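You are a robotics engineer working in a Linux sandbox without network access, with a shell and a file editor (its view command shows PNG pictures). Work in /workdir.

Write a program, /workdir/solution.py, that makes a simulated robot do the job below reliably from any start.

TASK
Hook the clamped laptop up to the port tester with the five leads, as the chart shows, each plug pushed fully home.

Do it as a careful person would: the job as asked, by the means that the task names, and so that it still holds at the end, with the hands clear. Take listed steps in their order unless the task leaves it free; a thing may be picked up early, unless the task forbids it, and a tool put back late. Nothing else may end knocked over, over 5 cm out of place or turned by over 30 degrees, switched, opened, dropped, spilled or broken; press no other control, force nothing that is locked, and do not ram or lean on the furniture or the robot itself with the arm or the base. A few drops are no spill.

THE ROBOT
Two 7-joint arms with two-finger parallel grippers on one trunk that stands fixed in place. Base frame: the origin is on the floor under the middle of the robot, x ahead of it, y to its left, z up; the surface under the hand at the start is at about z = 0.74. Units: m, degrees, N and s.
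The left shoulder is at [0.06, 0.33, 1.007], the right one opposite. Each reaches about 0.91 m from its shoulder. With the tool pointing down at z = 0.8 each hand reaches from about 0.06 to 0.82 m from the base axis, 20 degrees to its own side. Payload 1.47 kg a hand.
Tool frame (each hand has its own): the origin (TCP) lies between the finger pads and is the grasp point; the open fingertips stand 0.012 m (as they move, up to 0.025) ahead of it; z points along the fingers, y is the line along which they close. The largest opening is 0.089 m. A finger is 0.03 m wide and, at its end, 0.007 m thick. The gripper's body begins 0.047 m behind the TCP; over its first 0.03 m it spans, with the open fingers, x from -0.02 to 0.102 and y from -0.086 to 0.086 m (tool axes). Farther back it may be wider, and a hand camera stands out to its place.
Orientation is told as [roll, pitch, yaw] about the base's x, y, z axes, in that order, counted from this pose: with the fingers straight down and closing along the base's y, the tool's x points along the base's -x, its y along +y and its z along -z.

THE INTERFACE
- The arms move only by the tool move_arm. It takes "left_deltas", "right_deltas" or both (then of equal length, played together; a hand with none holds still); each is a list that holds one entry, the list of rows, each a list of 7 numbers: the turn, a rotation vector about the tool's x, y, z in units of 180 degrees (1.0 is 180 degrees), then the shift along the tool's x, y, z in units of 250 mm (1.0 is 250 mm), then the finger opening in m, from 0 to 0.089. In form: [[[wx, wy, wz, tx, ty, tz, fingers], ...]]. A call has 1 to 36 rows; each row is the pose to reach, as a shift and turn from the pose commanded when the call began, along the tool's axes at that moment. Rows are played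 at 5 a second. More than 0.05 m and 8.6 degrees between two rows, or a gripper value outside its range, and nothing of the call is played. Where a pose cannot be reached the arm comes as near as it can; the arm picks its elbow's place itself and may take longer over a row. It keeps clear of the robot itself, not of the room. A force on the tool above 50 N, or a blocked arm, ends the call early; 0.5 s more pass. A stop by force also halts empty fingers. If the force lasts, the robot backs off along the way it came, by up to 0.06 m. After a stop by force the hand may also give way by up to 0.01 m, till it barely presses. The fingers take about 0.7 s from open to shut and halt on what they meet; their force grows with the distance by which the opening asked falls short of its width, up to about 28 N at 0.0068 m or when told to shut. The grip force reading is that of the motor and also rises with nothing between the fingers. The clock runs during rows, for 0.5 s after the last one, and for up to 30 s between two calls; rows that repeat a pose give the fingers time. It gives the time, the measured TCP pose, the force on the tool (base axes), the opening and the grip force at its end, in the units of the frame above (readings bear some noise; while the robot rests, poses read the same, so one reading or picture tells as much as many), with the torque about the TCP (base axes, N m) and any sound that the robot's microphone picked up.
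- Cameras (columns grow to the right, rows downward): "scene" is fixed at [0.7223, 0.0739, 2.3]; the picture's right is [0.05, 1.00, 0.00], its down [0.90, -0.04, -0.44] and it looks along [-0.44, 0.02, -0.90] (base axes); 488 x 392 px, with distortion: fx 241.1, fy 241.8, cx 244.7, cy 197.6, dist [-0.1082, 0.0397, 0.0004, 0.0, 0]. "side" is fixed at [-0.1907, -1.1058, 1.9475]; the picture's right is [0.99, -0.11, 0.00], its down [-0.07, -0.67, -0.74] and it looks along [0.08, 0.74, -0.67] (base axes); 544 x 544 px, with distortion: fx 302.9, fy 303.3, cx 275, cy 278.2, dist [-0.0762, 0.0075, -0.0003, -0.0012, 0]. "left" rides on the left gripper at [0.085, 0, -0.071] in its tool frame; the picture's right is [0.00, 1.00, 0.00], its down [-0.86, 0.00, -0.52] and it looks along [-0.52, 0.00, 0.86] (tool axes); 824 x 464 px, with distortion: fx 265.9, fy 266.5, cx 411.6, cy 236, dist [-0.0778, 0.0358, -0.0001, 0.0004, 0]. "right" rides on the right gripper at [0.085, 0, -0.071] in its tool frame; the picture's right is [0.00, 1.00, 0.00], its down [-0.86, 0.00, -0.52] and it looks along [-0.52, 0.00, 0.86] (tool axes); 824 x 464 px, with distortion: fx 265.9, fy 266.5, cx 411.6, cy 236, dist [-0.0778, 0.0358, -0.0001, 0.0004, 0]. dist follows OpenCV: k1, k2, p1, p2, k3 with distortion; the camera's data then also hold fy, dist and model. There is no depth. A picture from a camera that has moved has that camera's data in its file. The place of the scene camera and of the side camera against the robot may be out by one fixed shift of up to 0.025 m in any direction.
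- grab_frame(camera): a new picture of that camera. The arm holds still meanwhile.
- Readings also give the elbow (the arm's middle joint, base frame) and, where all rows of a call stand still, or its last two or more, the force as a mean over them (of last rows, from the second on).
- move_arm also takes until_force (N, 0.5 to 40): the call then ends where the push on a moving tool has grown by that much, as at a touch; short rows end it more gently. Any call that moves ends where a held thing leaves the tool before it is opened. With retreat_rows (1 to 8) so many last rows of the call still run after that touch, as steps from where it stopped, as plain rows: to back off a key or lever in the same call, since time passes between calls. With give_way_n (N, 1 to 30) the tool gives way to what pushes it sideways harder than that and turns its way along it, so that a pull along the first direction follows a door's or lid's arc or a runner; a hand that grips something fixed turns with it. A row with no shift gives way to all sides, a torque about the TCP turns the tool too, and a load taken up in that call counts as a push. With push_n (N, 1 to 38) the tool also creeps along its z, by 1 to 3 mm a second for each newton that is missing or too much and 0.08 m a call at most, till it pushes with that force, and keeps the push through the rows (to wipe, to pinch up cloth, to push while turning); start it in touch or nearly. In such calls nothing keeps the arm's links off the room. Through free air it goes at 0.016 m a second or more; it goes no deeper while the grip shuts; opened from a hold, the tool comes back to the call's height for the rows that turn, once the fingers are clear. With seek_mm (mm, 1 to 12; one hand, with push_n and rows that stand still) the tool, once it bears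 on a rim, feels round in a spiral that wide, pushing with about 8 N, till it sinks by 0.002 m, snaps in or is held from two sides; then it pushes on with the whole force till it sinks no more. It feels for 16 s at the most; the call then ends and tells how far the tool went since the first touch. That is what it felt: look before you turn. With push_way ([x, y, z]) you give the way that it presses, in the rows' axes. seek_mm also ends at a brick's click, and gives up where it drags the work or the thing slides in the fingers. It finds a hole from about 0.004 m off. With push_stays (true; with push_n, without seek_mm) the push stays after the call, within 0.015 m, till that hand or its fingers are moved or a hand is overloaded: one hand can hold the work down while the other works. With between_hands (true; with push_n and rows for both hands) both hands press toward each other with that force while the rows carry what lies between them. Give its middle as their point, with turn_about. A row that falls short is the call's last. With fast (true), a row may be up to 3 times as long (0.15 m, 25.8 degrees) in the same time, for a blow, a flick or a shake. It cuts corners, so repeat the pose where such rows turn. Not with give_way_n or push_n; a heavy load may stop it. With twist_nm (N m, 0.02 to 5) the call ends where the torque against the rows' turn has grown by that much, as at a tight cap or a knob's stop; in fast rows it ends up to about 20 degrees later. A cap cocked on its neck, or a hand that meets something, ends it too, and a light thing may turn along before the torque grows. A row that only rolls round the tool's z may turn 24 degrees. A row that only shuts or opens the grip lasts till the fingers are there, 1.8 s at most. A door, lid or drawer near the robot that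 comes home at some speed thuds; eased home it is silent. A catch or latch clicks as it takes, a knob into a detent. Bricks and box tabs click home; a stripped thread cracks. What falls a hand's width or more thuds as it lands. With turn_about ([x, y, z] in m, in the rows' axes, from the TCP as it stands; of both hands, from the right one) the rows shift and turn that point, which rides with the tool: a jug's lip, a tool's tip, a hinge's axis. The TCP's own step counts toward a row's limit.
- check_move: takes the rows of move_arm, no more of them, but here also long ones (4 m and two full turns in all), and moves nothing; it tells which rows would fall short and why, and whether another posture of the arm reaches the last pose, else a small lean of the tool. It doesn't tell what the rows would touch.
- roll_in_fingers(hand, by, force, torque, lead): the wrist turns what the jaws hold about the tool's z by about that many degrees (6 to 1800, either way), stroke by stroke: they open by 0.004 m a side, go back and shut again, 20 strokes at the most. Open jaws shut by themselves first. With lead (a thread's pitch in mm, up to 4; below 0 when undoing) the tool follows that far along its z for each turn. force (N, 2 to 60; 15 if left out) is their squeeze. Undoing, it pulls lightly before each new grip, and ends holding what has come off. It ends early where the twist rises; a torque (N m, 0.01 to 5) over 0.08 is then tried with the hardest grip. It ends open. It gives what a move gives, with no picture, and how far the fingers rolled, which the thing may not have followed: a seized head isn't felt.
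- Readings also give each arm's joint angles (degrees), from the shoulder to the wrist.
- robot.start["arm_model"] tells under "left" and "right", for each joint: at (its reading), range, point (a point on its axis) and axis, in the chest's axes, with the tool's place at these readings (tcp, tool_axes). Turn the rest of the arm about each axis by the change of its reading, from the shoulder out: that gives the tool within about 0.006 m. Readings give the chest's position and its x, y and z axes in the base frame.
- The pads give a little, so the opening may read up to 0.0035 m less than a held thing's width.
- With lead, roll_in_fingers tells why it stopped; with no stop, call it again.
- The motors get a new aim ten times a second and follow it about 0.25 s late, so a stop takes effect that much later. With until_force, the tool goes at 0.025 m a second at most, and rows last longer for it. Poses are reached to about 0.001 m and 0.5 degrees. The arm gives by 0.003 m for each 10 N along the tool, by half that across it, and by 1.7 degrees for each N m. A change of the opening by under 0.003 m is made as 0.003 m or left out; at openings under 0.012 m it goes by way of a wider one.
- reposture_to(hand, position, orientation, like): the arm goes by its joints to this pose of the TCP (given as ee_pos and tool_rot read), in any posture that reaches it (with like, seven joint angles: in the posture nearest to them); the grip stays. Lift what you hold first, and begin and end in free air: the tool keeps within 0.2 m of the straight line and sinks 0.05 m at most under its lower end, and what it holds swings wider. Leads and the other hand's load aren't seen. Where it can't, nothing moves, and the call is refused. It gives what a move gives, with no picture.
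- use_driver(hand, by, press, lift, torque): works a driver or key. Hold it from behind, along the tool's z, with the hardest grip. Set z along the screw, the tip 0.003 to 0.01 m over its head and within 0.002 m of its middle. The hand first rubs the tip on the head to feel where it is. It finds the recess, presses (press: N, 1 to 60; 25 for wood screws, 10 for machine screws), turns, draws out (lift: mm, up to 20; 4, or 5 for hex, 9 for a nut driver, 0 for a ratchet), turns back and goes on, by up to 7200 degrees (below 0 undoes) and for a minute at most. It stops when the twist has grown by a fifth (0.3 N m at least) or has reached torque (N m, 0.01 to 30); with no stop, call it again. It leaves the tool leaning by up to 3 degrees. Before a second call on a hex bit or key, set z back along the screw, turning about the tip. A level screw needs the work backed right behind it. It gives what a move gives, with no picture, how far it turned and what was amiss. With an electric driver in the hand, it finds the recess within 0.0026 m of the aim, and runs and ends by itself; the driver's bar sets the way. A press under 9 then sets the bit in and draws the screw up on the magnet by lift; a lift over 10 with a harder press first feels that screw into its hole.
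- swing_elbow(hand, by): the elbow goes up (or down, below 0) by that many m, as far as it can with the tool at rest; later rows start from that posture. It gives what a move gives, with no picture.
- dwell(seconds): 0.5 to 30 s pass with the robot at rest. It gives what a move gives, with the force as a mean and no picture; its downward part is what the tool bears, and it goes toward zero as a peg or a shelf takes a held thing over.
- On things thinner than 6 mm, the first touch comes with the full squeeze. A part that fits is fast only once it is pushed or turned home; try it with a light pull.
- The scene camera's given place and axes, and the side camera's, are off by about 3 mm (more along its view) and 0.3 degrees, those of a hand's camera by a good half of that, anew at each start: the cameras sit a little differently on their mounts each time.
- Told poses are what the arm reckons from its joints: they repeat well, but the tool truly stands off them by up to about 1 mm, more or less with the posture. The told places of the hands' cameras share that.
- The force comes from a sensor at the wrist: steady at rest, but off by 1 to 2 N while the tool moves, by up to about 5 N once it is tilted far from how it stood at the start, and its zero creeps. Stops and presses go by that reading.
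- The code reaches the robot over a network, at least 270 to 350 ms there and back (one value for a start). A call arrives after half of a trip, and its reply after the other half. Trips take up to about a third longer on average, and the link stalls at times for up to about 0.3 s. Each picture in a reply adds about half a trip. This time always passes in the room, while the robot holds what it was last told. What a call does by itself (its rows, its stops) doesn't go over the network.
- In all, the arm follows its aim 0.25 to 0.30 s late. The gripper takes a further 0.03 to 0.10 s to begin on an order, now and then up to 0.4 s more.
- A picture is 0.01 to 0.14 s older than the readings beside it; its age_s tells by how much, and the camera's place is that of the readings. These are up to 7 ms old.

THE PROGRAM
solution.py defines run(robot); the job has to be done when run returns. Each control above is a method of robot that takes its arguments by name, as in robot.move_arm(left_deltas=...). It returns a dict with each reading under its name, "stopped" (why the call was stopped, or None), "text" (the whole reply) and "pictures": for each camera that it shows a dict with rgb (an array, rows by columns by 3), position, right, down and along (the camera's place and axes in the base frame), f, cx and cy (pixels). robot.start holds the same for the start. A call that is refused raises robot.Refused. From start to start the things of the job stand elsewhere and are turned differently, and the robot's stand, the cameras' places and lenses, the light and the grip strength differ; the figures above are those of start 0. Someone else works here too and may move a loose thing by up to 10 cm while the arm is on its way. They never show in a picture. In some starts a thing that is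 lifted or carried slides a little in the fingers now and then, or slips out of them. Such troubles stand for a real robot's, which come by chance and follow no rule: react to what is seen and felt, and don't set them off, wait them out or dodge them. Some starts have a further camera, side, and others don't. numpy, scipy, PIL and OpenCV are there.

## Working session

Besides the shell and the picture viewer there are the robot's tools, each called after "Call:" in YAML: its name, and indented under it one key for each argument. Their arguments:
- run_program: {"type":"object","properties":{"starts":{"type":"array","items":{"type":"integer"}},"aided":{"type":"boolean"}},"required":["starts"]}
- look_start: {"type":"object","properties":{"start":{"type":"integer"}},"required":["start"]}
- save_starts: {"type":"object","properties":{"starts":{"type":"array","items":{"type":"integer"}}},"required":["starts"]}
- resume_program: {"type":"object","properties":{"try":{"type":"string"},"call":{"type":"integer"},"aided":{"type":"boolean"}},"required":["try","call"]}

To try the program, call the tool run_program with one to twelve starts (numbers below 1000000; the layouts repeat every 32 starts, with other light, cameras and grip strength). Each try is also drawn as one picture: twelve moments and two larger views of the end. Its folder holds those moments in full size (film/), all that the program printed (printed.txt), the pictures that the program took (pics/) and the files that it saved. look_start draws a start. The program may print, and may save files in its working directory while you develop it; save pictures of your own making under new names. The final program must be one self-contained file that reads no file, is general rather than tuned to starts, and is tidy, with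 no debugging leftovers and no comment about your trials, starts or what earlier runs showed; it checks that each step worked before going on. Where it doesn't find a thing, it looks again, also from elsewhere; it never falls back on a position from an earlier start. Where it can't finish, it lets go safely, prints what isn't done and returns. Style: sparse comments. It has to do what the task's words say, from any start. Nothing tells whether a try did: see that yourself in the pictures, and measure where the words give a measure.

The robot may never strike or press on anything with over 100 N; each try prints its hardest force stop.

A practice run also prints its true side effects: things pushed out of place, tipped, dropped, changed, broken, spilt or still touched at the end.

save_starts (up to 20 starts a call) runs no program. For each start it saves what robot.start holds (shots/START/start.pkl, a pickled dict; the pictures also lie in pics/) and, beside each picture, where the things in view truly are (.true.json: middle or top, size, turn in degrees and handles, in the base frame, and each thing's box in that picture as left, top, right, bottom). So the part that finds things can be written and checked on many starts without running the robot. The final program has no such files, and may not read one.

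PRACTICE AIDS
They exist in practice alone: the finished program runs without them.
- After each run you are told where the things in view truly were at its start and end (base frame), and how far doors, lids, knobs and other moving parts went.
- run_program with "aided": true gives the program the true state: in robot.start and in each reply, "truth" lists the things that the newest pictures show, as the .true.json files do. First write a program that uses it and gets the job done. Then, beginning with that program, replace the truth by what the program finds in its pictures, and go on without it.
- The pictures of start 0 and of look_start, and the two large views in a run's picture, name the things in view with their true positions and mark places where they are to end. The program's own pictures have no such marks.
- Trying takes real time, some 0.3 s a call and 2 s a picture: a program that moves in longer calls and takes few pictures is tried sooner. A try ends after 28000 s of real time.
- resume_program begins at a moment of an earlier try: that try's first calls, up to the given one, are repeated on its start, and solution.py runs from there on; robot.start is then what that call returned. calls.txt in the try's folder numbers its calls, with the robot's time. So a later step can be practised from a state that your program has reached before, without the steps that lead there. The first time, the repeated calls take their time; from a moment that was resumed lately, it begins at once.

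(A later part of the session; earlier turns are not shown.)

View /workdir/v/a.png

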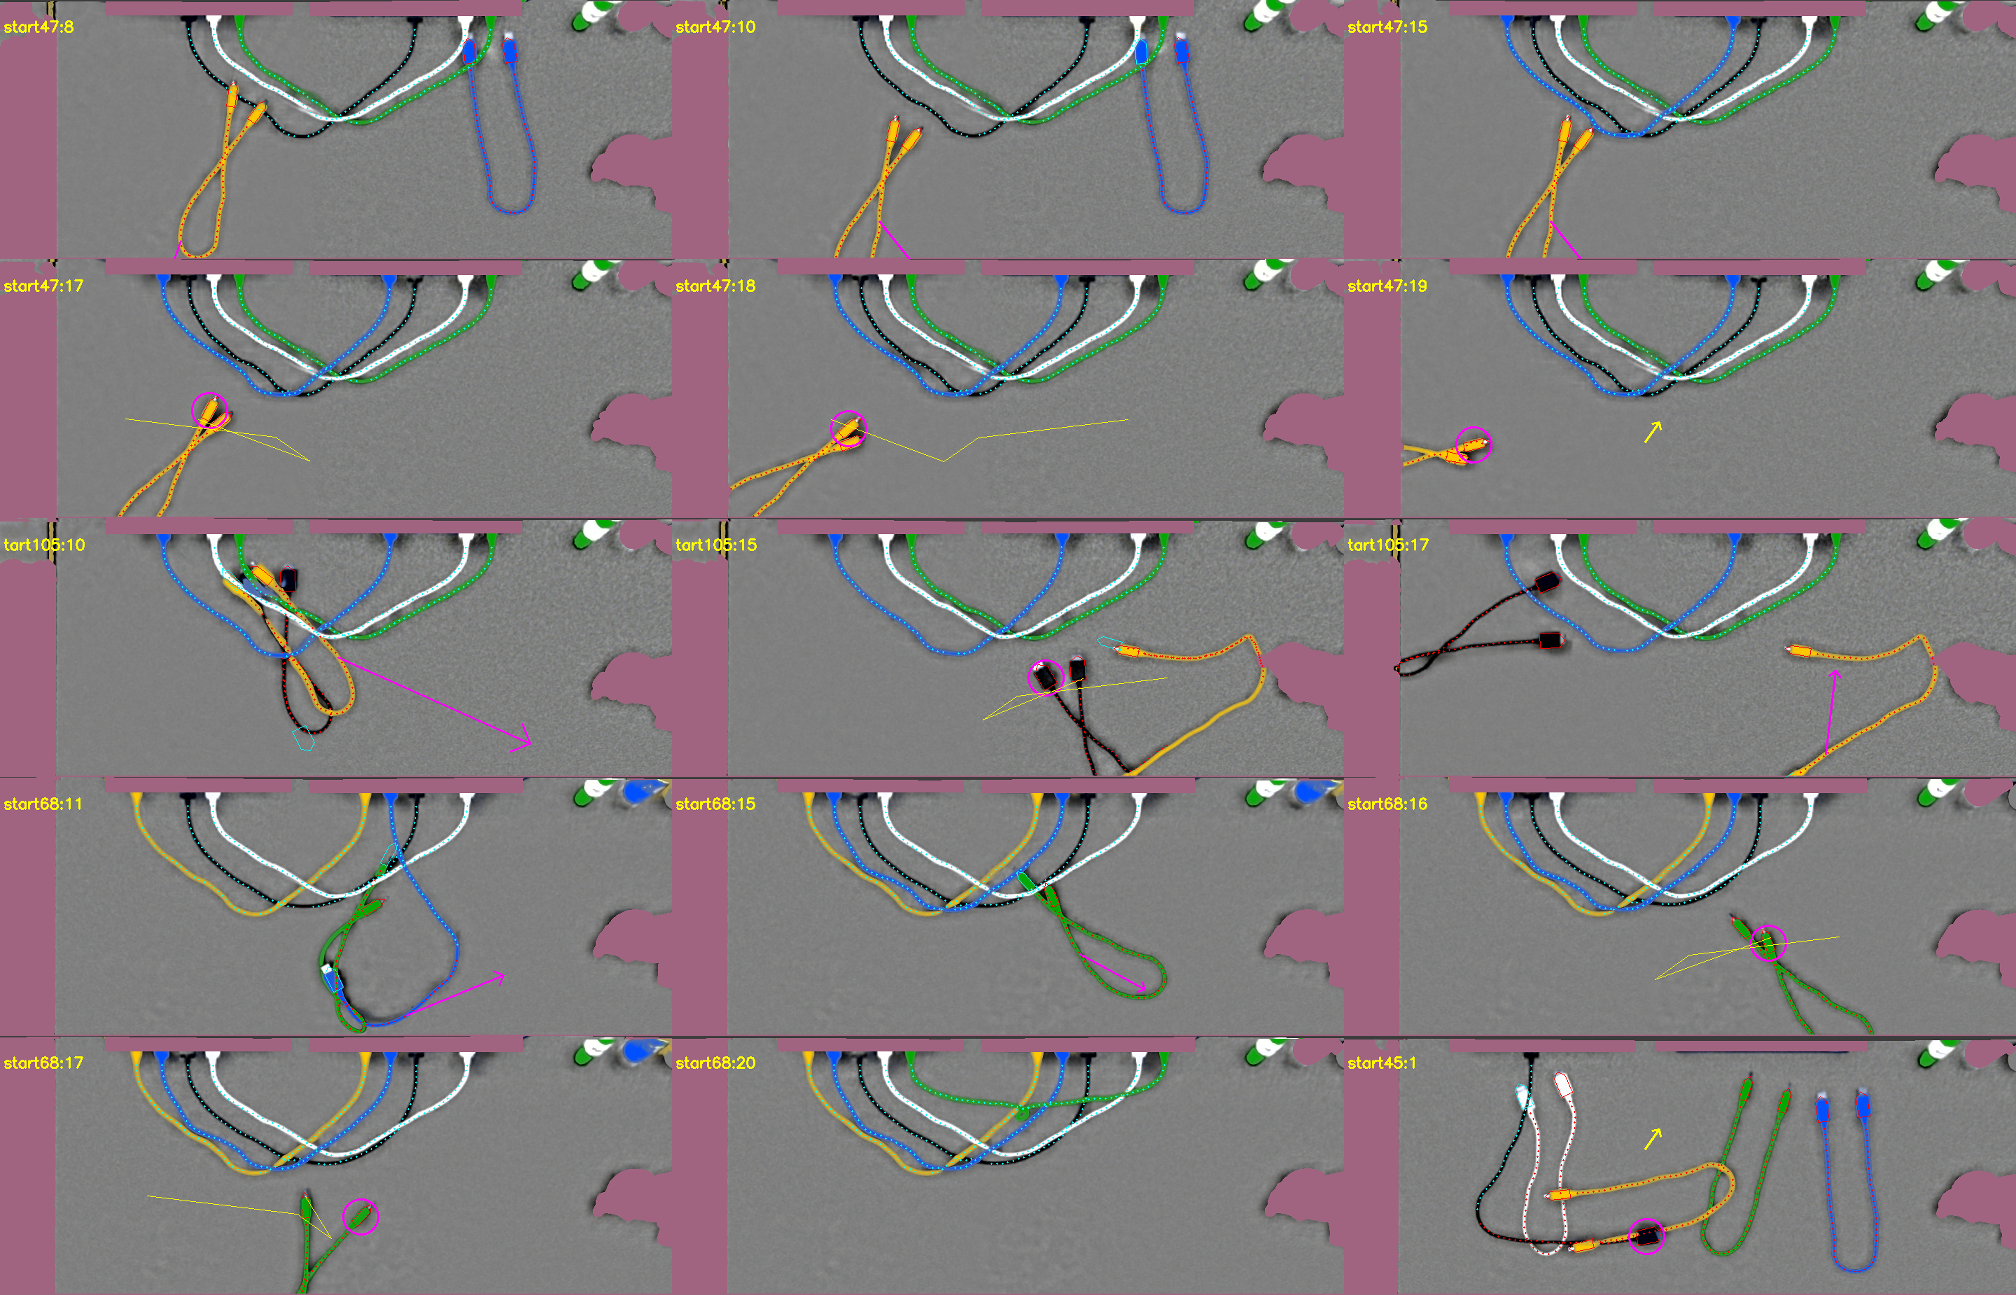

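```bash
cd /workdir && cat dev/build.sh && wc -l dev/p*.py && cat dev/p1.py dev/p2.py dev/p3.py
```

```text
cd /workdir; cat dev/p1.py dev/p2.py dev/p3.py dev/p4.py dev/p5.py dev/p6.py dev/draw.py dev/dbg.py > solution.py
  135 dev/p1.py
   66 dev/p2.py
   32 dev/p3.py
  234 dev/p4.py
  413 dev/p5.py
  235 dev/p6.py
 1115 total
from collections import namedtuple

import cv2
import numpy as np
from scipy import ndimage, optimize
from scipy.spatial import distance
from scipy.spatial.transform import Rotation

TABLE = 0.74
PORT_HEIGHT = 0.042
PORT_PITCH = 0.033
UP = np.array([0.0, 0.0, 1.0])

# Front panels in mm: label, label width, label height, port width, port height (0: round).
PANELS = {
    'laptop': dict(half=103.5, low=-10.5, high=16.5, label_at=11.5, ink=-1, ports=[
        ('DC IN', 22, 5.7, 6.5, 0), ('LAN', 17, 5.7, 13, 9), ('VIDEO', 25, 5.7, 15.2, 5.7),
        ('USB', 16.8, 5.7, 13.2, 5.7), ('PHONES', 26, 4.2, 4.5, 0), ('MIC', 14.5, 5.7, 4.5, 0)]),
    'tester': dict(half=122, low=-14, high=27, label_at=15.8, ink=1, ports=[
        ('12 V', 17.3, 6, 6.5, 0), ('19 V', 17, 6, 6.5, 0), ('LAN', 17.2, 6, 13, 9), ('VIDEO', 25.3, 6, 15.2, 5.7),
        ('USB A', 25.3, 6, 13.2, 5.7), ('USB B', 25.5, 6, 13.2, 5.7), ('LINE IN', 26, 5.4, 4.5, 0)]),
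}


def heading(yaw):
    a = np.radians(yaw)
    return np.array([np.cos(a), np.sin(a), 0.0]), np.array([-np.sin(a), np.cos(a), 0.0])


class View:
    """A picture with its camera model."""

    def __init__(self, pic, shift=(0, 0, 0)):
        self.rgb = np.asarray(pic['rgb'], np.float32)
        u, _, vt = np.linalg.svd(np.array([pic['right'], pic['down'], pic['along']], float))
        self.axes = u @ vt
        self.origin = np.array(pic['position'], float) + np.asarray(shift) @ self.axes
        self.focal = np.array([pic['f'], pic.get('fy', pic['f'])])
        self.centre = np.array([pic['cx'], pic['cy']])
        self.dist = np.array(pic.get('dist', [0] * 5), float)

    def project(self, points):
        q = (np.asarray(points, float) - self.origin) @ self.axes.T
        x, y = (q[..., i] / np.maximum(q[..., 2], 1e-4) for i in (0, 1))
        k1, k2, p1, p2, k3 = self.dist
        r = np.minimum(x * x + y * y, 5.0)
        s = 1 + r * (k1 + r * (k2 + r * k3))
        xy = [x * s + 2 * p1 * x * y + p2 * (r + 2 * x * x), y * s + p1 * (r + 2 * y * y) + 2 * p2 * x * y]
        return np.stack(xy, -1) * self.focal + self.centre

    def sample(self, points, image=None):
        uv = np.clip(self.project(points), -9999, 9999).astype(np.float32)
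        image = self.rgb if image is None else image
        return cv2.remap(image, uv[..., 0], uv[..., 1], cv2.INTER_LINEAR, borderMode=cv2.BORDER_REPLICATE)


def panel_layers(name, res):
    """Drawings of a panel's labels, port rims and port holes, and their pixels' places (m)."""
    panel, k = PANELS[name], 10
    half = panel['half'] - 4
    size = (int((panel['high'] - panel['low']) * k), int(2 * half * k))
    layers = np.zeros((3,) + size, np.uint8)
    for i, (text, tw, th, pw, ph) in enumerate(panel['ports']):
        cx = int((half + (i - (len(panel['ports']) - 1) / 2) * PORT_PITCH * 1000) * k)
        cy = int(panel['high'] * k)
        word = np.zeros((200, 900), np.uint8)
        cv2.putText(word, text, (20, 140), cv2.FONT_HERSHEY_SIMPLEX, 4, 255, 16)
        x, y, w, h = cv2.boundingRect(word)
        word = cv2.resize(word[y:y + h, x:x + w], (int(tw * k), int(th * k)), interpolation=cv2.INTER_AREA)
        y, x = cy - int((panel['label_at'] + th / 2) * k), cx - word.shape[1] // 2
        layers[0, y:y + word.shape[0], x:x + word.shape[1]] = word
        for layer, grow in ((1, 0.7), (2, 0)):
            a, b = int((pw / 2 + grow) * k), int((ph / 2 + grow) * k)
            if ph:
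                layers[layer, cy - b:cy + b, cx - a:cx + a] = 255
            else:
                cv2.circle(layers[layer], (cx, cy), a, 255, -1)
    layers[1] -= layers[2]
    h, w = (round(s / k / 1000 / res) for s in size)
    across = (half - (np.arange(w) + 0.5) * size[1] / k / w) / 1000
    up = (panel['high'] - (np.arange(h) + 0.5) * size[0] / k / h) / 1000
    return [cv2.resize(l.astype(np.float32) / 255, (w, h), interpolation=cv2.INTER_AREA) for l in layers], across, up


def panel_grid(pose, across, up):
    return pose[:3] + across[None, :, None] * heading(pose[3])[1] + up[:, None, None] * UP


def band(image, fine, coarse):
    return cv2.GaussianBlur(image, (0, 0), fine) - cv2.GaussianBlur(image, (0, 0), coarse)


def search_panel(view, name):
    """Match score and rough pose [x, y, z, yaw] of the middle of a panel's row of ports."""
    res = 0.0015
    (words, rims, holes), across, up = panel_layers(name, res)
    drawing = PANELS[name]['ink'] * words + 0.2 * rims - (0.1 if PANELS[name]['ink'] > 0 else 1) * holes
    pattern = band(cv2.GaussianBlur(drawing, (0, 0), 0.8), 1, 5)
    grey = np.sqrt(view.rgb.mean(2))
    wide = np.arange(0.6, -0.6, across[1] - across[0])
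    best = (-1, None)
    for yaw in (0, -5, 5, -10, 10):
        for x in np.arange(0.5, 0.92, 0.003):
            pose = np.array([x, 0, TABLE + PORT_HEIGHT, yaw])
            strip = band(view.sample(panel_grid(pose, wide, up), grey), 1, 5)
            scores = cv2.matchTemplate(strip, pattern, cv2.TM_CCOEFF_NORMED)[0]
            i = int(scores.argmax())
            if scores[i] > best[0]:
                pose[:3] += (wide[i] - across[0]) * heading(yaw)[1]
                best = (float(scores[i]), pose)
    return best


def fit_panel(view, name, pose):
    """Refines a panel's pose from a near view; gives the explained share of the picture and the pose."""
    layers, across, up = panel_layers(name, 0.0005)
    grey = view.rgb.mean(2)
    slot = np.round(across / PORT_PITCH + (len(PANELS[name]['ports']) - 1) / 2)
    scale = np.array([0.001, 0.001, 0.001, 0.3])
    for fine in (6, 3, 1.5):
        basis = [band(cv2.GaussianBlur(l * (slot == i), (0, 0), 1), fine, 4 * fine)[::2, ::2].ravel()
                 for l in layers for i in range(len(PANELS[name]['ports']))]
        q = np.linalg.qr(np.array(basis).T)[0]

        def rest(step):
            seen = band(view.sample(panel_grid(pose + step * scale, across, up), grey), fine, 4 * fine)
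            seen = seen[::2, ::2].ravel().astype(float)
            seen /= np.linalg.norm(seen) + 1e-9
            return seen - q @ (q.T @ seen)

        for _ in range(6):
            slope = np.stack([(rest(e) - rest(-e)) / 0.6 for e in 0.3 * np.eye(4)], 1)
            step = -np.linalg.lstsq(slope, rest(np.zeros(4)), rcond=None)[0]
            pose = pose + np.clip(step, -3, 3) * scale
    return 1 - float(np.sum(rest(np.zeros(4)) ** 2)), pose


HANDS = ('left', 'right')
SIDE = {'left': 1, 'right': -1}
WIDE = 0.089
FINGER = 0.0258
CAMERA = np.array([0.085, 0.0, -0.071])


def attitude(yaw=0.0, pitch=0.0, roll=0.0):
    return Rotation.from_euler('xyz', [roll, pitch, yaw], degrees=True).as_matrix() @ np.diag([-1.0, 1.0, -1.0])


class Arms:
    """Straight moves of one or both hands, told in the base frame."""

    def __init__(self, robot):
        self.robot = robot
        self.reading = robot.start
        self.opening = dict.fromkeys(HANDS, WIDE)
        self.sounds = ''

    def listen(self, reply):
        self.sounds += str(reply.get('heard') or '')
        return reply

    def picture(self, hand):
        return self.listen(self.robot.grab_frame(camera=hand))['pictures'][hand]

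    def pose(self, hand):
        return np.array(self.reading[hand + '_ee_pos'], float), attitude(*self.reading[hand + '_tool_rot'][::-1])

    def change(self, hand, place, turn=None):
        here, facing = self.pose(hand)
        spin = np.zeros(3) if turn is None else Rotation.from_matrix(facing.T @ turn).as_rotvec(degrees=True)
        return np.r_[spin / 180, (place - here) @ facing / 0.25]

    def play(self, changes, **options):
        rows = {hand + '_deltas': [[[*map(float, change), self.opening[hand]] for change in path]] for hand, path in changes.items()}
        self.reading = self.listen(self.robot.move_arm(**rows, **options))

    def move(self, goals, step=0.045, settle=0, **options):
        """Tells whether the hands got there."""
        for _ in range(4):
            changes = {hand: self.change(hand, *goal) for hand, goal in goals.items()}
            count = int(max(max(np.linalg.norm(c[:3]) * 180 / 8, np.linalg.norm(c[3:]) * 0.25 / step) for c in changes.values())) + 1
            parts = np.minimum(np.arange(1, count + settle + 1) / count, 1)[:36]
            self.play({hand: np.outer(parts, change) for hand, change in changes.items()}, **options)
            if parts[-1] == 1 or self.reading['stopped']:
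                break
        rest = [self.change(hand, *goal) for hand, goal in goals.items()]
        return all(np.linalg.norm(c[:3]) * 180 < 3 and np.linalg.norm(c[3:]) * 0.25 < 0.004 for c in rest)

    def reposture(self, hand, place, angles, like):
        try:
            self.reading = self.robot.reposture_to(hand=hand, position=[*map(float, place)], orientation=angles, like=like)
        except self.robot.Refused:
            pass

    def shift(self, hand, by, **options):
        return self.move({hand: (self.pose(hand)[0] + by,)}, **options)

    def grip(self, hand, opening):
        self.opening[hand] = opening
        self.shift(hand, 0)
        return self.reading[hand + '_opening']


def finger_edges():
    """Points on the outline of the open fingers, and the way out of it at each (tool frame)."""
    points, ways = [], []
    for side in (1, -1):
        for a, b, way in (((-15, 44.5, -16), (-15, 44.5, 7), (-2, 0, 0)), ((-10, 44.5, 11.8), (10, 44.5, 11.8), (0, 0, 2)),
                          ((15, 51.7, -4), (15, 51.7, 8), (0, 1, 0)), ((15, 47, 11.2), (15, 50.5, 11.2), (0, 0, 1))):
            points += list(np.linspace(a, b, 16) * [1, side, 1])
            ways += [np.multiply(way, [1, side, 1])] * 16
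    return np.array(points) / 1000, np.array(ways) / 1000


def mounting_shift(pic):
    """How far a hand camera truly sits from its told place (camera axes), by the open fingers in its picture."""
    view = View(pic)
    tilt = np.array([[0, 1, 0], [-0.856, 0, -0.517], [-0.517, 0, 0.856]])
    points, ways = finger_edges()
    points, ways = view.origin + (points - CAMERA) @ tilt.T @ view.axes, ways @ tilt.T @ view.axes
    grey = np.clip(view.rgb.mean(2), 0, np.median(view.rgb))

    def contrast(shifts, reach):
        places = points - (shifts @ view.axes)[:, None]
        return (view.sample(places + reach * ways, grey) - view.sample(places - reach * ways, grey)).mean(1)

    shift = np.zeros(3)
    cube = np.mgrid[-5:6, -5:6, -5:6].reshape(3, -1).T
    for step, reach in ((0.0012, 0.9), (0.0003, 0.5), (0.0001, 0.4)):
        tries = shift + step * cube
        scores = contrast(tries, reach)
        shift = tries[scores.argmax()]
    return float(scores.max() / np.median(view.rgb)), shift
```

```bash
cd /workdir && cat dev/p4.py
```

```text
# The chart: each lead's two ports, with its plug's measures (m) and its tint against the bench.
Lead = namedtuple('Lead', 'ports width height tip tint')
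LEADS = {
    'power': Lead(('DC IN', '19 V'), 0.012, 0.012, 0.010, (1.55, 1.33, 0.52)),
    'network': Lead(('LAN', 'LAN'), 0.016, 0.014, 0.013, (0.53, 0.82, 1.35)),
    'video': Lead(('VIDEO', 'VIDEO'), 0.021, 0.012, 0.009, (0.55, 0.55, 0.55)),
    'data': Lead(('USB', 'USB B'), 0.017, 0.011, 0.009, (1.38, 1.38, 1.38)),
    'sound': Lead(('PHONES', 'LINE IN'), 0.011, 0.011, 0.014, (0.65, 1.13, 0.69)),
}
BODY = 0.028
BOOT = 0.010
CORD_STEP = 0.004
CORD_STEPS = 114

# A plug's place is the middle of its body; its cord is traced from the boot on.
Plug = namedtuple('Plug', 'place yaw cord shows')


def way(yaw):
    return np.stack([np.cos(np.radians(yaw)), np.sin(np.radians(yaw))], -1)


def bearing(vector):
    return np.degrees(np.arctan2(vector[..., 1], vector[..., 0]))


def length(vector):
    return np.linalg.norm(vector, axis=-1)


def wrap(angle):
    return (angle + 180) % 360 - 180


def patch(place, yaw, along, across):
    """A grid of points about each place, told along and across its yaw."""
    steps = np.stack(np.meshgrid(along, across, indexing='ij'), -1).reshape(-1, 2)
    return place[..., None, :] + steps @ np.stack([way(yaw), way(yaw + 90)], -2)


def disc(diameter):
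    return cv2.getStructuringElement(cv2.MORPH_ELLIPSE, (int(diameter) | 1,) * 2)


class Map:
    """The bench from above: for each lead, how much of each cell has its colour."""

    def __init__(self, views, low, high, res, hidden):
        self.low, self.res, self.eyes = np.asarray(low, float), res, [v.origin for v in views]
        self.grid = np.stack(np.meshgrid(*(np.arange(a, b, res) for a, b in zip(low, high)), indexing='ij'), -1)
        points = np.dstack([self.grid, np.full(self.grid.shape[:2], TABLE + 0.003)])
        ratio, clutter, total = 0, 0, 1e-30
        for view in views:
            uv = view.project(points)
            fingers = uv[..., 1] > view.centre[1] + 0.13 * view.focal[1]
            seen = (uv > 1).all(2) & (uv < np.subtract(view.rgb.shape[1::-1], 2)).all(2) & ~fingers
            weight = seen * np.exp(-np.sum((self.grid - view.origin[:2]) ** 2, 2) / 0.008)
            part, strange = self.against_bench(view.sample(points) + 2, seen & ~hidden(self.grid))
            ratio, clutter, total = ratio + weight[..., None] * part, clutter + weight * strange, total + weight
        self.seen = total > 2e-30
        self.clutter = (clutter / total > 0.5) | hidden(self.grid)
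        self.logs = np.log(np.where((self.seen & ~self.clutter)[..., None], ratio / total[..., None], 1))
        light = self.logs.mean(2)
        colour = self.logs - light[..., None]
        strength = np.linalg.norm(colour, axis=2) + 1e-6
        self.share = {}
        for name, lead in LEADS.items():
            tint = np.log(lead.tint)
            hue = tint - tint.mean()
            if hue.std() > 0.01:
                along = colour @ hue / np.linalg.norm(hue)
                share = along / np.linalg.norm(hue) * np.clip((along / strength - 0.7) / 0.15, 0, 1)
            else:
                share = (np.exp(light) - 1) / (lead.tint[0] - 1) * np.clip((0.22 - strength) / 0.1, 0, 1)
            self.share[name] = np.clip(share, 0, 1).astype(np.float32)

    def against_bench(self, top, usable):
        """Each cell's colour as a multiple of the bare bench's there, and where bulky things lie."""
        logs = np.log(cv2.GaussianBlur(top, (0, 0), 0.001 / self.res) / np.median(top[usable], 0))
        strange = ((logs.std(2) > 0.11) | (logs.mean(2) < -0.75)) & usable
        core = cv2.morphologyEx(strange.astype(np.uint8), cv2.MORPH_OPEN, disc(0.034 / self.res))
        thick = cv2.morphologyEx(strange.astype(np.uint8), cv2.MORPH_OPEN, disc(0.009 / self.res))
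        strange = cv2.dilate(ndimage.binary_dilation(core, iterations=int(0.03 / self.res), mask=thick > 0).astype(np.uint8),
                             disc(0.006 / self.res)) > 0
        near = ndimage.distance_transform_edt(~usable | strange, return_distances=False, return_indices=True)
        rough = cv2.medianBlur(np.clip(top[tuple(near)], 1, 255).astype(np.uint8), int(0.06 / self.res) | 1)
        marked = (np.abs(cv2.GaussianBlur(top, (0, 0), 0.001 / self.res) / rough - 1).max(2) > 0.15).astype(np.uint8)
        bare = (usable & ~strange & (cv2.dilate(marked, disc(0.005 / self.res)) == 0)).astype(np.float32)[..., None] + 1e-3
        sigma = 0.006 / self.res
        bench = (cv2.GaussianBlur(np.where(bare > 0.5, top, rough) * bare, (0, 0), sigma) /
                 cv2.GaussianBlur(bare, (0, 0), sigma)[..., None])
        # On a glaring bench, lighter things are clipped: stretch what is left of their lead.
        ratio = top / bench
        return np.where(ratio > 1, 1 + (ratio - 1) * np.clip(0.38 / np.maximum(257 / bench - 1, 0.1), 1, None), ratio), strange

    def at(self, image, places):
        cells = (np.asarray(places) - self.low) / self.res
        return ndimage.map_coordinates(image, np.moveaxis(cells, -1, 0), order=1)

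    def tube(self, path, radius):
        cells = np.round((np.asarray(path) - self.low) / self.res).astype(np.int32)[:, ::-1]
        return cv2.polylines(np.zeros(self.seen.shape, np.uint8), [cells.copy()], False, 1, int(2 * radius / self.res)) > 0

    def trace(self, name, start, yaw, steps=CORD_STEPS // 2, shun=False):
        """Follows a cord from a plug's boot, across the cords that cover it, as far as the bench's front edge."""
        turns, share = np.array([-27, -18, -9, 0, 9, 18, 27]), np.where(shun, 0, self.share[name])
        paths, yaws, sums = np.array([[start]]), np.array([yaw + 180.0]), np.zeros((1, 1))
        for _ in range(steps):
            ahead = yaws[:, None] + turns
            points = paths[:, -1:] + CORD_STEP * way(ahead)
            totals = sums[:, -1:] + np.minimum(self.at(share, points), 0.8) - 0.25 - (turns / 45) ** 2
            order = np.argsort(-totals.ravel())
            states = (np.round(points / 0.0015) @ [1e6, 1e3] + np.round(ahead / 18) % 20).ravel()[order]
            i, j = np.unravel_index(order[np.sort(np.unique(states, return_index=True)[1])[:300]], totals.shape)
            paths = np.concatenate([paths[i], points[i, j][:, None]], 1)
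            yaws, sums = ahead[i, j], np.c_[sums[i], totals[i, j]]
        lost = (np.maximum.accumulate(sums[0]) - sums[0] > 2.5) | np.r_[False, paths[0, 1:, 0] < self.low[0]]
        return paths[0, :sums[0, :lost.argmax() if lost.any() else None].argmax() + 1]

    def outline(self, name, place, yaw, eye):
        """Points just inside and just outside a plug's outline, as it is seen from the eye."""
        lead = LEADS[name]
        ahead, left = way(yaw), way(yaw + 90)
        rims = []
        for a, b, out in (((-0.4, 0.5), (0.4, 0.5), left), ((-0.4, -0.5), (0.4, -0.5), -left),
                          ((0.5, -0.4), (0.5, 0.4), ahead), ((-0.5, 0.45), (-0.5, 0.32), -ahead), ((-0.5, -0.45), (-0.5, -0.32), -ahead)):
            rim = place + np.linspace(a, b, 8 if a[0] == -0.5 else 16) * [BODY, lead.width] @ np.array([ahead, left])
            z = lead.height - 0.0005 if (place - eye[:2]) @ out > 0 else 0.0005
            rims.append((eye[:2] + (rim - eye[:2]) * (eye[2] - TABLE - 0.003) / (eye[2] - TABLE - z), out))
        for side in (left, -left):
            rims.append((place - np.linspace(0.018, 0.032, 8)[:, None] * ahead + np.linspace(0.0035, 0.002, 8)[:, None] * side, side))
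        return [np.concatenate([rim + reach * out for rim, out in rims]) for reach in (-0.0013, 0.0013)]

    def refine(self, name, place, yaw):
        eye = min(self.eyes, key=lambda e: np.linalg.norm(e[:2] - place))
        share = cv2.GaussianBlur(self.share[name], (0, 0), 0.0007 / self.res)

        def misfit(step):
            inner, outer = self.outline(name, place + step[:2] / 1000, yaw + 3 * step[2], eye)
            return np.mean(self.at(share, outer) - self.at(share, inner))

        best = optimize.minimize(misfit, np.zeros(3), method='Nelder-Mead',
                                 options=dict(initial_simplex=np.r_[-np.ones((1, 3)), 2 * np.eye(3) - 0.5], xatol=0.05))
        return place + best.x[:2] / 1000, wrap(yaw + 3 * best.x[2]), -best.fun

    def stray_cord(self, name, known):
        """The whole run of a lead's cord through its clearest stretch outside the known mask, or None."""
        cells = np.moveaxis(np.mgrid[-20:21, -20:21], 0, -1) * self.res
        scores, yaws = [], np.arange(0, 180, 10)
        for yaw in yaws:
            along, across = np.abs(cells @ way(yaw)), np.abs(cells @ way(yaw + 90))
            core, sides = (along < 0.018) & (across < 0.0015), (along < 0.018) & (np.abs(across - 0.007) < 0.0015)
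            scores.append(cv2.filter2D(self.share[name], -1, core / core.sum() - sides / sides.sum()) * ~known)
        k, i, j = np.unravel_index(np.argmax(scores), np.shape(scores))
        if scores[k][i, j] > 0.35:
            back, forth = (self.trace(name, self.grid[i, j], yaws[k] + turn, CORD_STEPS) for turn in (0, 180))
            return np.r_[back[::-1], forth[1:]]

    def plugs(self, name):
        """The plugs of a lead that lie on the bench, the surest first."""
        lead, shrink = LEADS[name], max(1, round(0.0015 / self.res))
        share = cv2.GaussianBlur(self.share[name], (0, 0), 0.4 * shrink)[::shrink, ::shrink]
        reach = int(0.042 / self.res / shrink)
        cells = np.moveaxis(np.mgrid[-reach:reach + 1, -reach:reach + 1], 0, -1) * self.res * shrink
        scores, yaws = [], np.arange(-180, 180, 10)
        for yaw in yaws:
            along, across = cells @ way(yaw) - 0.001, np.abs(cells @ way(yaw + 90))
            body = (np.abs(along) < BODY / 2) & (across < lead.width / 2)
            stub = (along < -BODY / 2) & (along > -0.036) & (across < 0.002)
            rim = (np.abs(along) < BODY / 2 + 0.008) & (across < lead.width / 2 + 0.009) & (across > lead.width / 2 + 0.003)
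            rim |= (along < -0.02) & (along > -0.03) & (across > 0.006) & (across < 0.012)
            nose = (along > BODY / 2 + 0.011) & (along < BODY / 2 + 0.02) & (across < 0.005)
            kernel = 0.75 * body / body.sum() + 0.25 * stub / stub.sum() - 0.8 * rim / rim.sum() - 0.3 * nose / nose.sum()
            scores.append(cv2.filter2D(share, -1, kernel, borderType=cv2.BORDER_CONSTANT))
        best, turn = np.max(scores, 0), np.argmax(scores, 0)
        found = []
        while best.max() > 0.58 and len(found) < 3:
            i, j = np.unravel_index(best.argmax(), best.shape)
            place, yaw, contrast = self.refine(name, self.grid[i * shrink, j * shrink], yaws[turn[i, j]])
            cord = self.trace(name, place - (BODY / 2 + BOOT) * way(yaw), yaw)
            offsets = self.grid[::shrink, ::shrink] - place
            best[(np.abs(offsets @ way(yaw)) < 0.03) & (np.abs(offsets @ way(yaw + 90)) < lead.width * 0.8)] = 0
            best[i, j] = 0
            runs_on = length(cord - cord[0]).max() > 0.03 or cord[-1, 0] < self.low[0] + 0.008
            if contrast > 0.22 and runs_on and np.mean(self.at(length(self.logs), cord[:8]) > 0.15) > 0.6:
                body = patch(place, yaw, np.linspace(-0.012, 0.012, 9), lead.width * np.array([-0.3, 0, 0.3]))
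                bare = self.at(self.share[name], body).reshape(9, 3).mean(1).min() > 0.6
                found.append(Plug(place, yaw, cord, bool(bare and contrast > 0.26)))
        return found

    def part(self, name, first, second):
        """The second plug of a lead, its cord traced anew if it has run onto the first one's."""
        if np.sum(distance.cdist(first.cord[:48], second.cord[:48]).min(0) < 0.003) < 8:
            return second
        return second._replace(cord=self.trace(name, second.cord[0], second.yaw, shun=self.tube(first.cord[:52], 0.003)))

    def beneath(self, name, cord, other, other_cord):
        """The places where one cord passes under another."""
        runs = [np.linspace(c[:-1], c[1:], 4, endpoint=False, axis=1).reshape(-1, 2) for c in (cord, other_cord)]
        gaps = distance.cdist(*runs).min(1)
        labels, count = ndimage.label(gaps < 0.002)
        places = runs[0][[i for i, in ndimage.minimum_position(gaps, labels, range(1, count + 1))]]
        seen = np.stack([self.at(self.logs[..., k], places) for k in range(3)], -1)
        return list(places[length(seen - np.log(LEADS[other].tint)) < length(seen - np.log(LEADS[name].tint))])


def fit_plug(view, name, place, yaw):
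    """Refines a plug's place and yaw by its edges in a near view; also gives how well they show."""
    lead = LEADS[name]
    tint = np.log(lead.tint)
    hue = tint - tint.mean() * (tint.std() > 0.01)
    tone = np.log(view.rgb + 5) @ (hue / (hue @ hue)).astype(np.float32)
    half, side, top = BODY / 2, lead.width / 2, lead.height - 0.0004
    # The shaded rear face goes with a dark body, and stands out from a white one.
    rear = top if min(lead.tint) > 1 else 0.001
    edges = [((half, -0.8 * side, top), (half, 0.8 * side, top), (1, 0, 0), 12)]
    for s in (1, -1):
        z = top if s * (view.origin[:2] - place) @ way(yaw + 90) < side else 0.001
        edges += [((-0.8 * half, s * side, z), (0.8 * half, s * side, z), (0, s, 0), 12),
                  ((-half, s * 0.9 * side, rear), (-half, s * 0.0045, rear), (-1, 0, 0), 6)]
    rim = np.concatenate([np.linspace(a, b, count) for a, b, _, count in edges])
    out = np.concatenate([[edge[2]] * edge[3] for edge in edges])
    pose = np.r_[place, yaw]
    cube = np.mgrid[-10:11, -8:9, -6:7].reshape(3, -1).T
    for step, reach in ((0.001, 0.0012), (0.0002, 0.0008)):
        tries = pose + np.c_[step * cube[:, :2] @ [way(yaw), way(yaw + 90)], 2000 * step * cube[:, 2]]
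        axes = np.stack([way(tries[:, 2]), way(tries[:, 2] + 90)], 1)
        inner, outer = (view.sample(np.dstack([tries[:, None, :2] + p[:, :2] @ axes, np.tile(TABLE + p[:, 2], (len(tries), 1))]), tone)
                        for p in (rim - reach * out, rim + reach * out))
        scores = np.tanh(2 * (inner - outer)).mean(1)
        pose = tries[scores.argmax()]
    return pose[:2], pose[2], scores.max()
```

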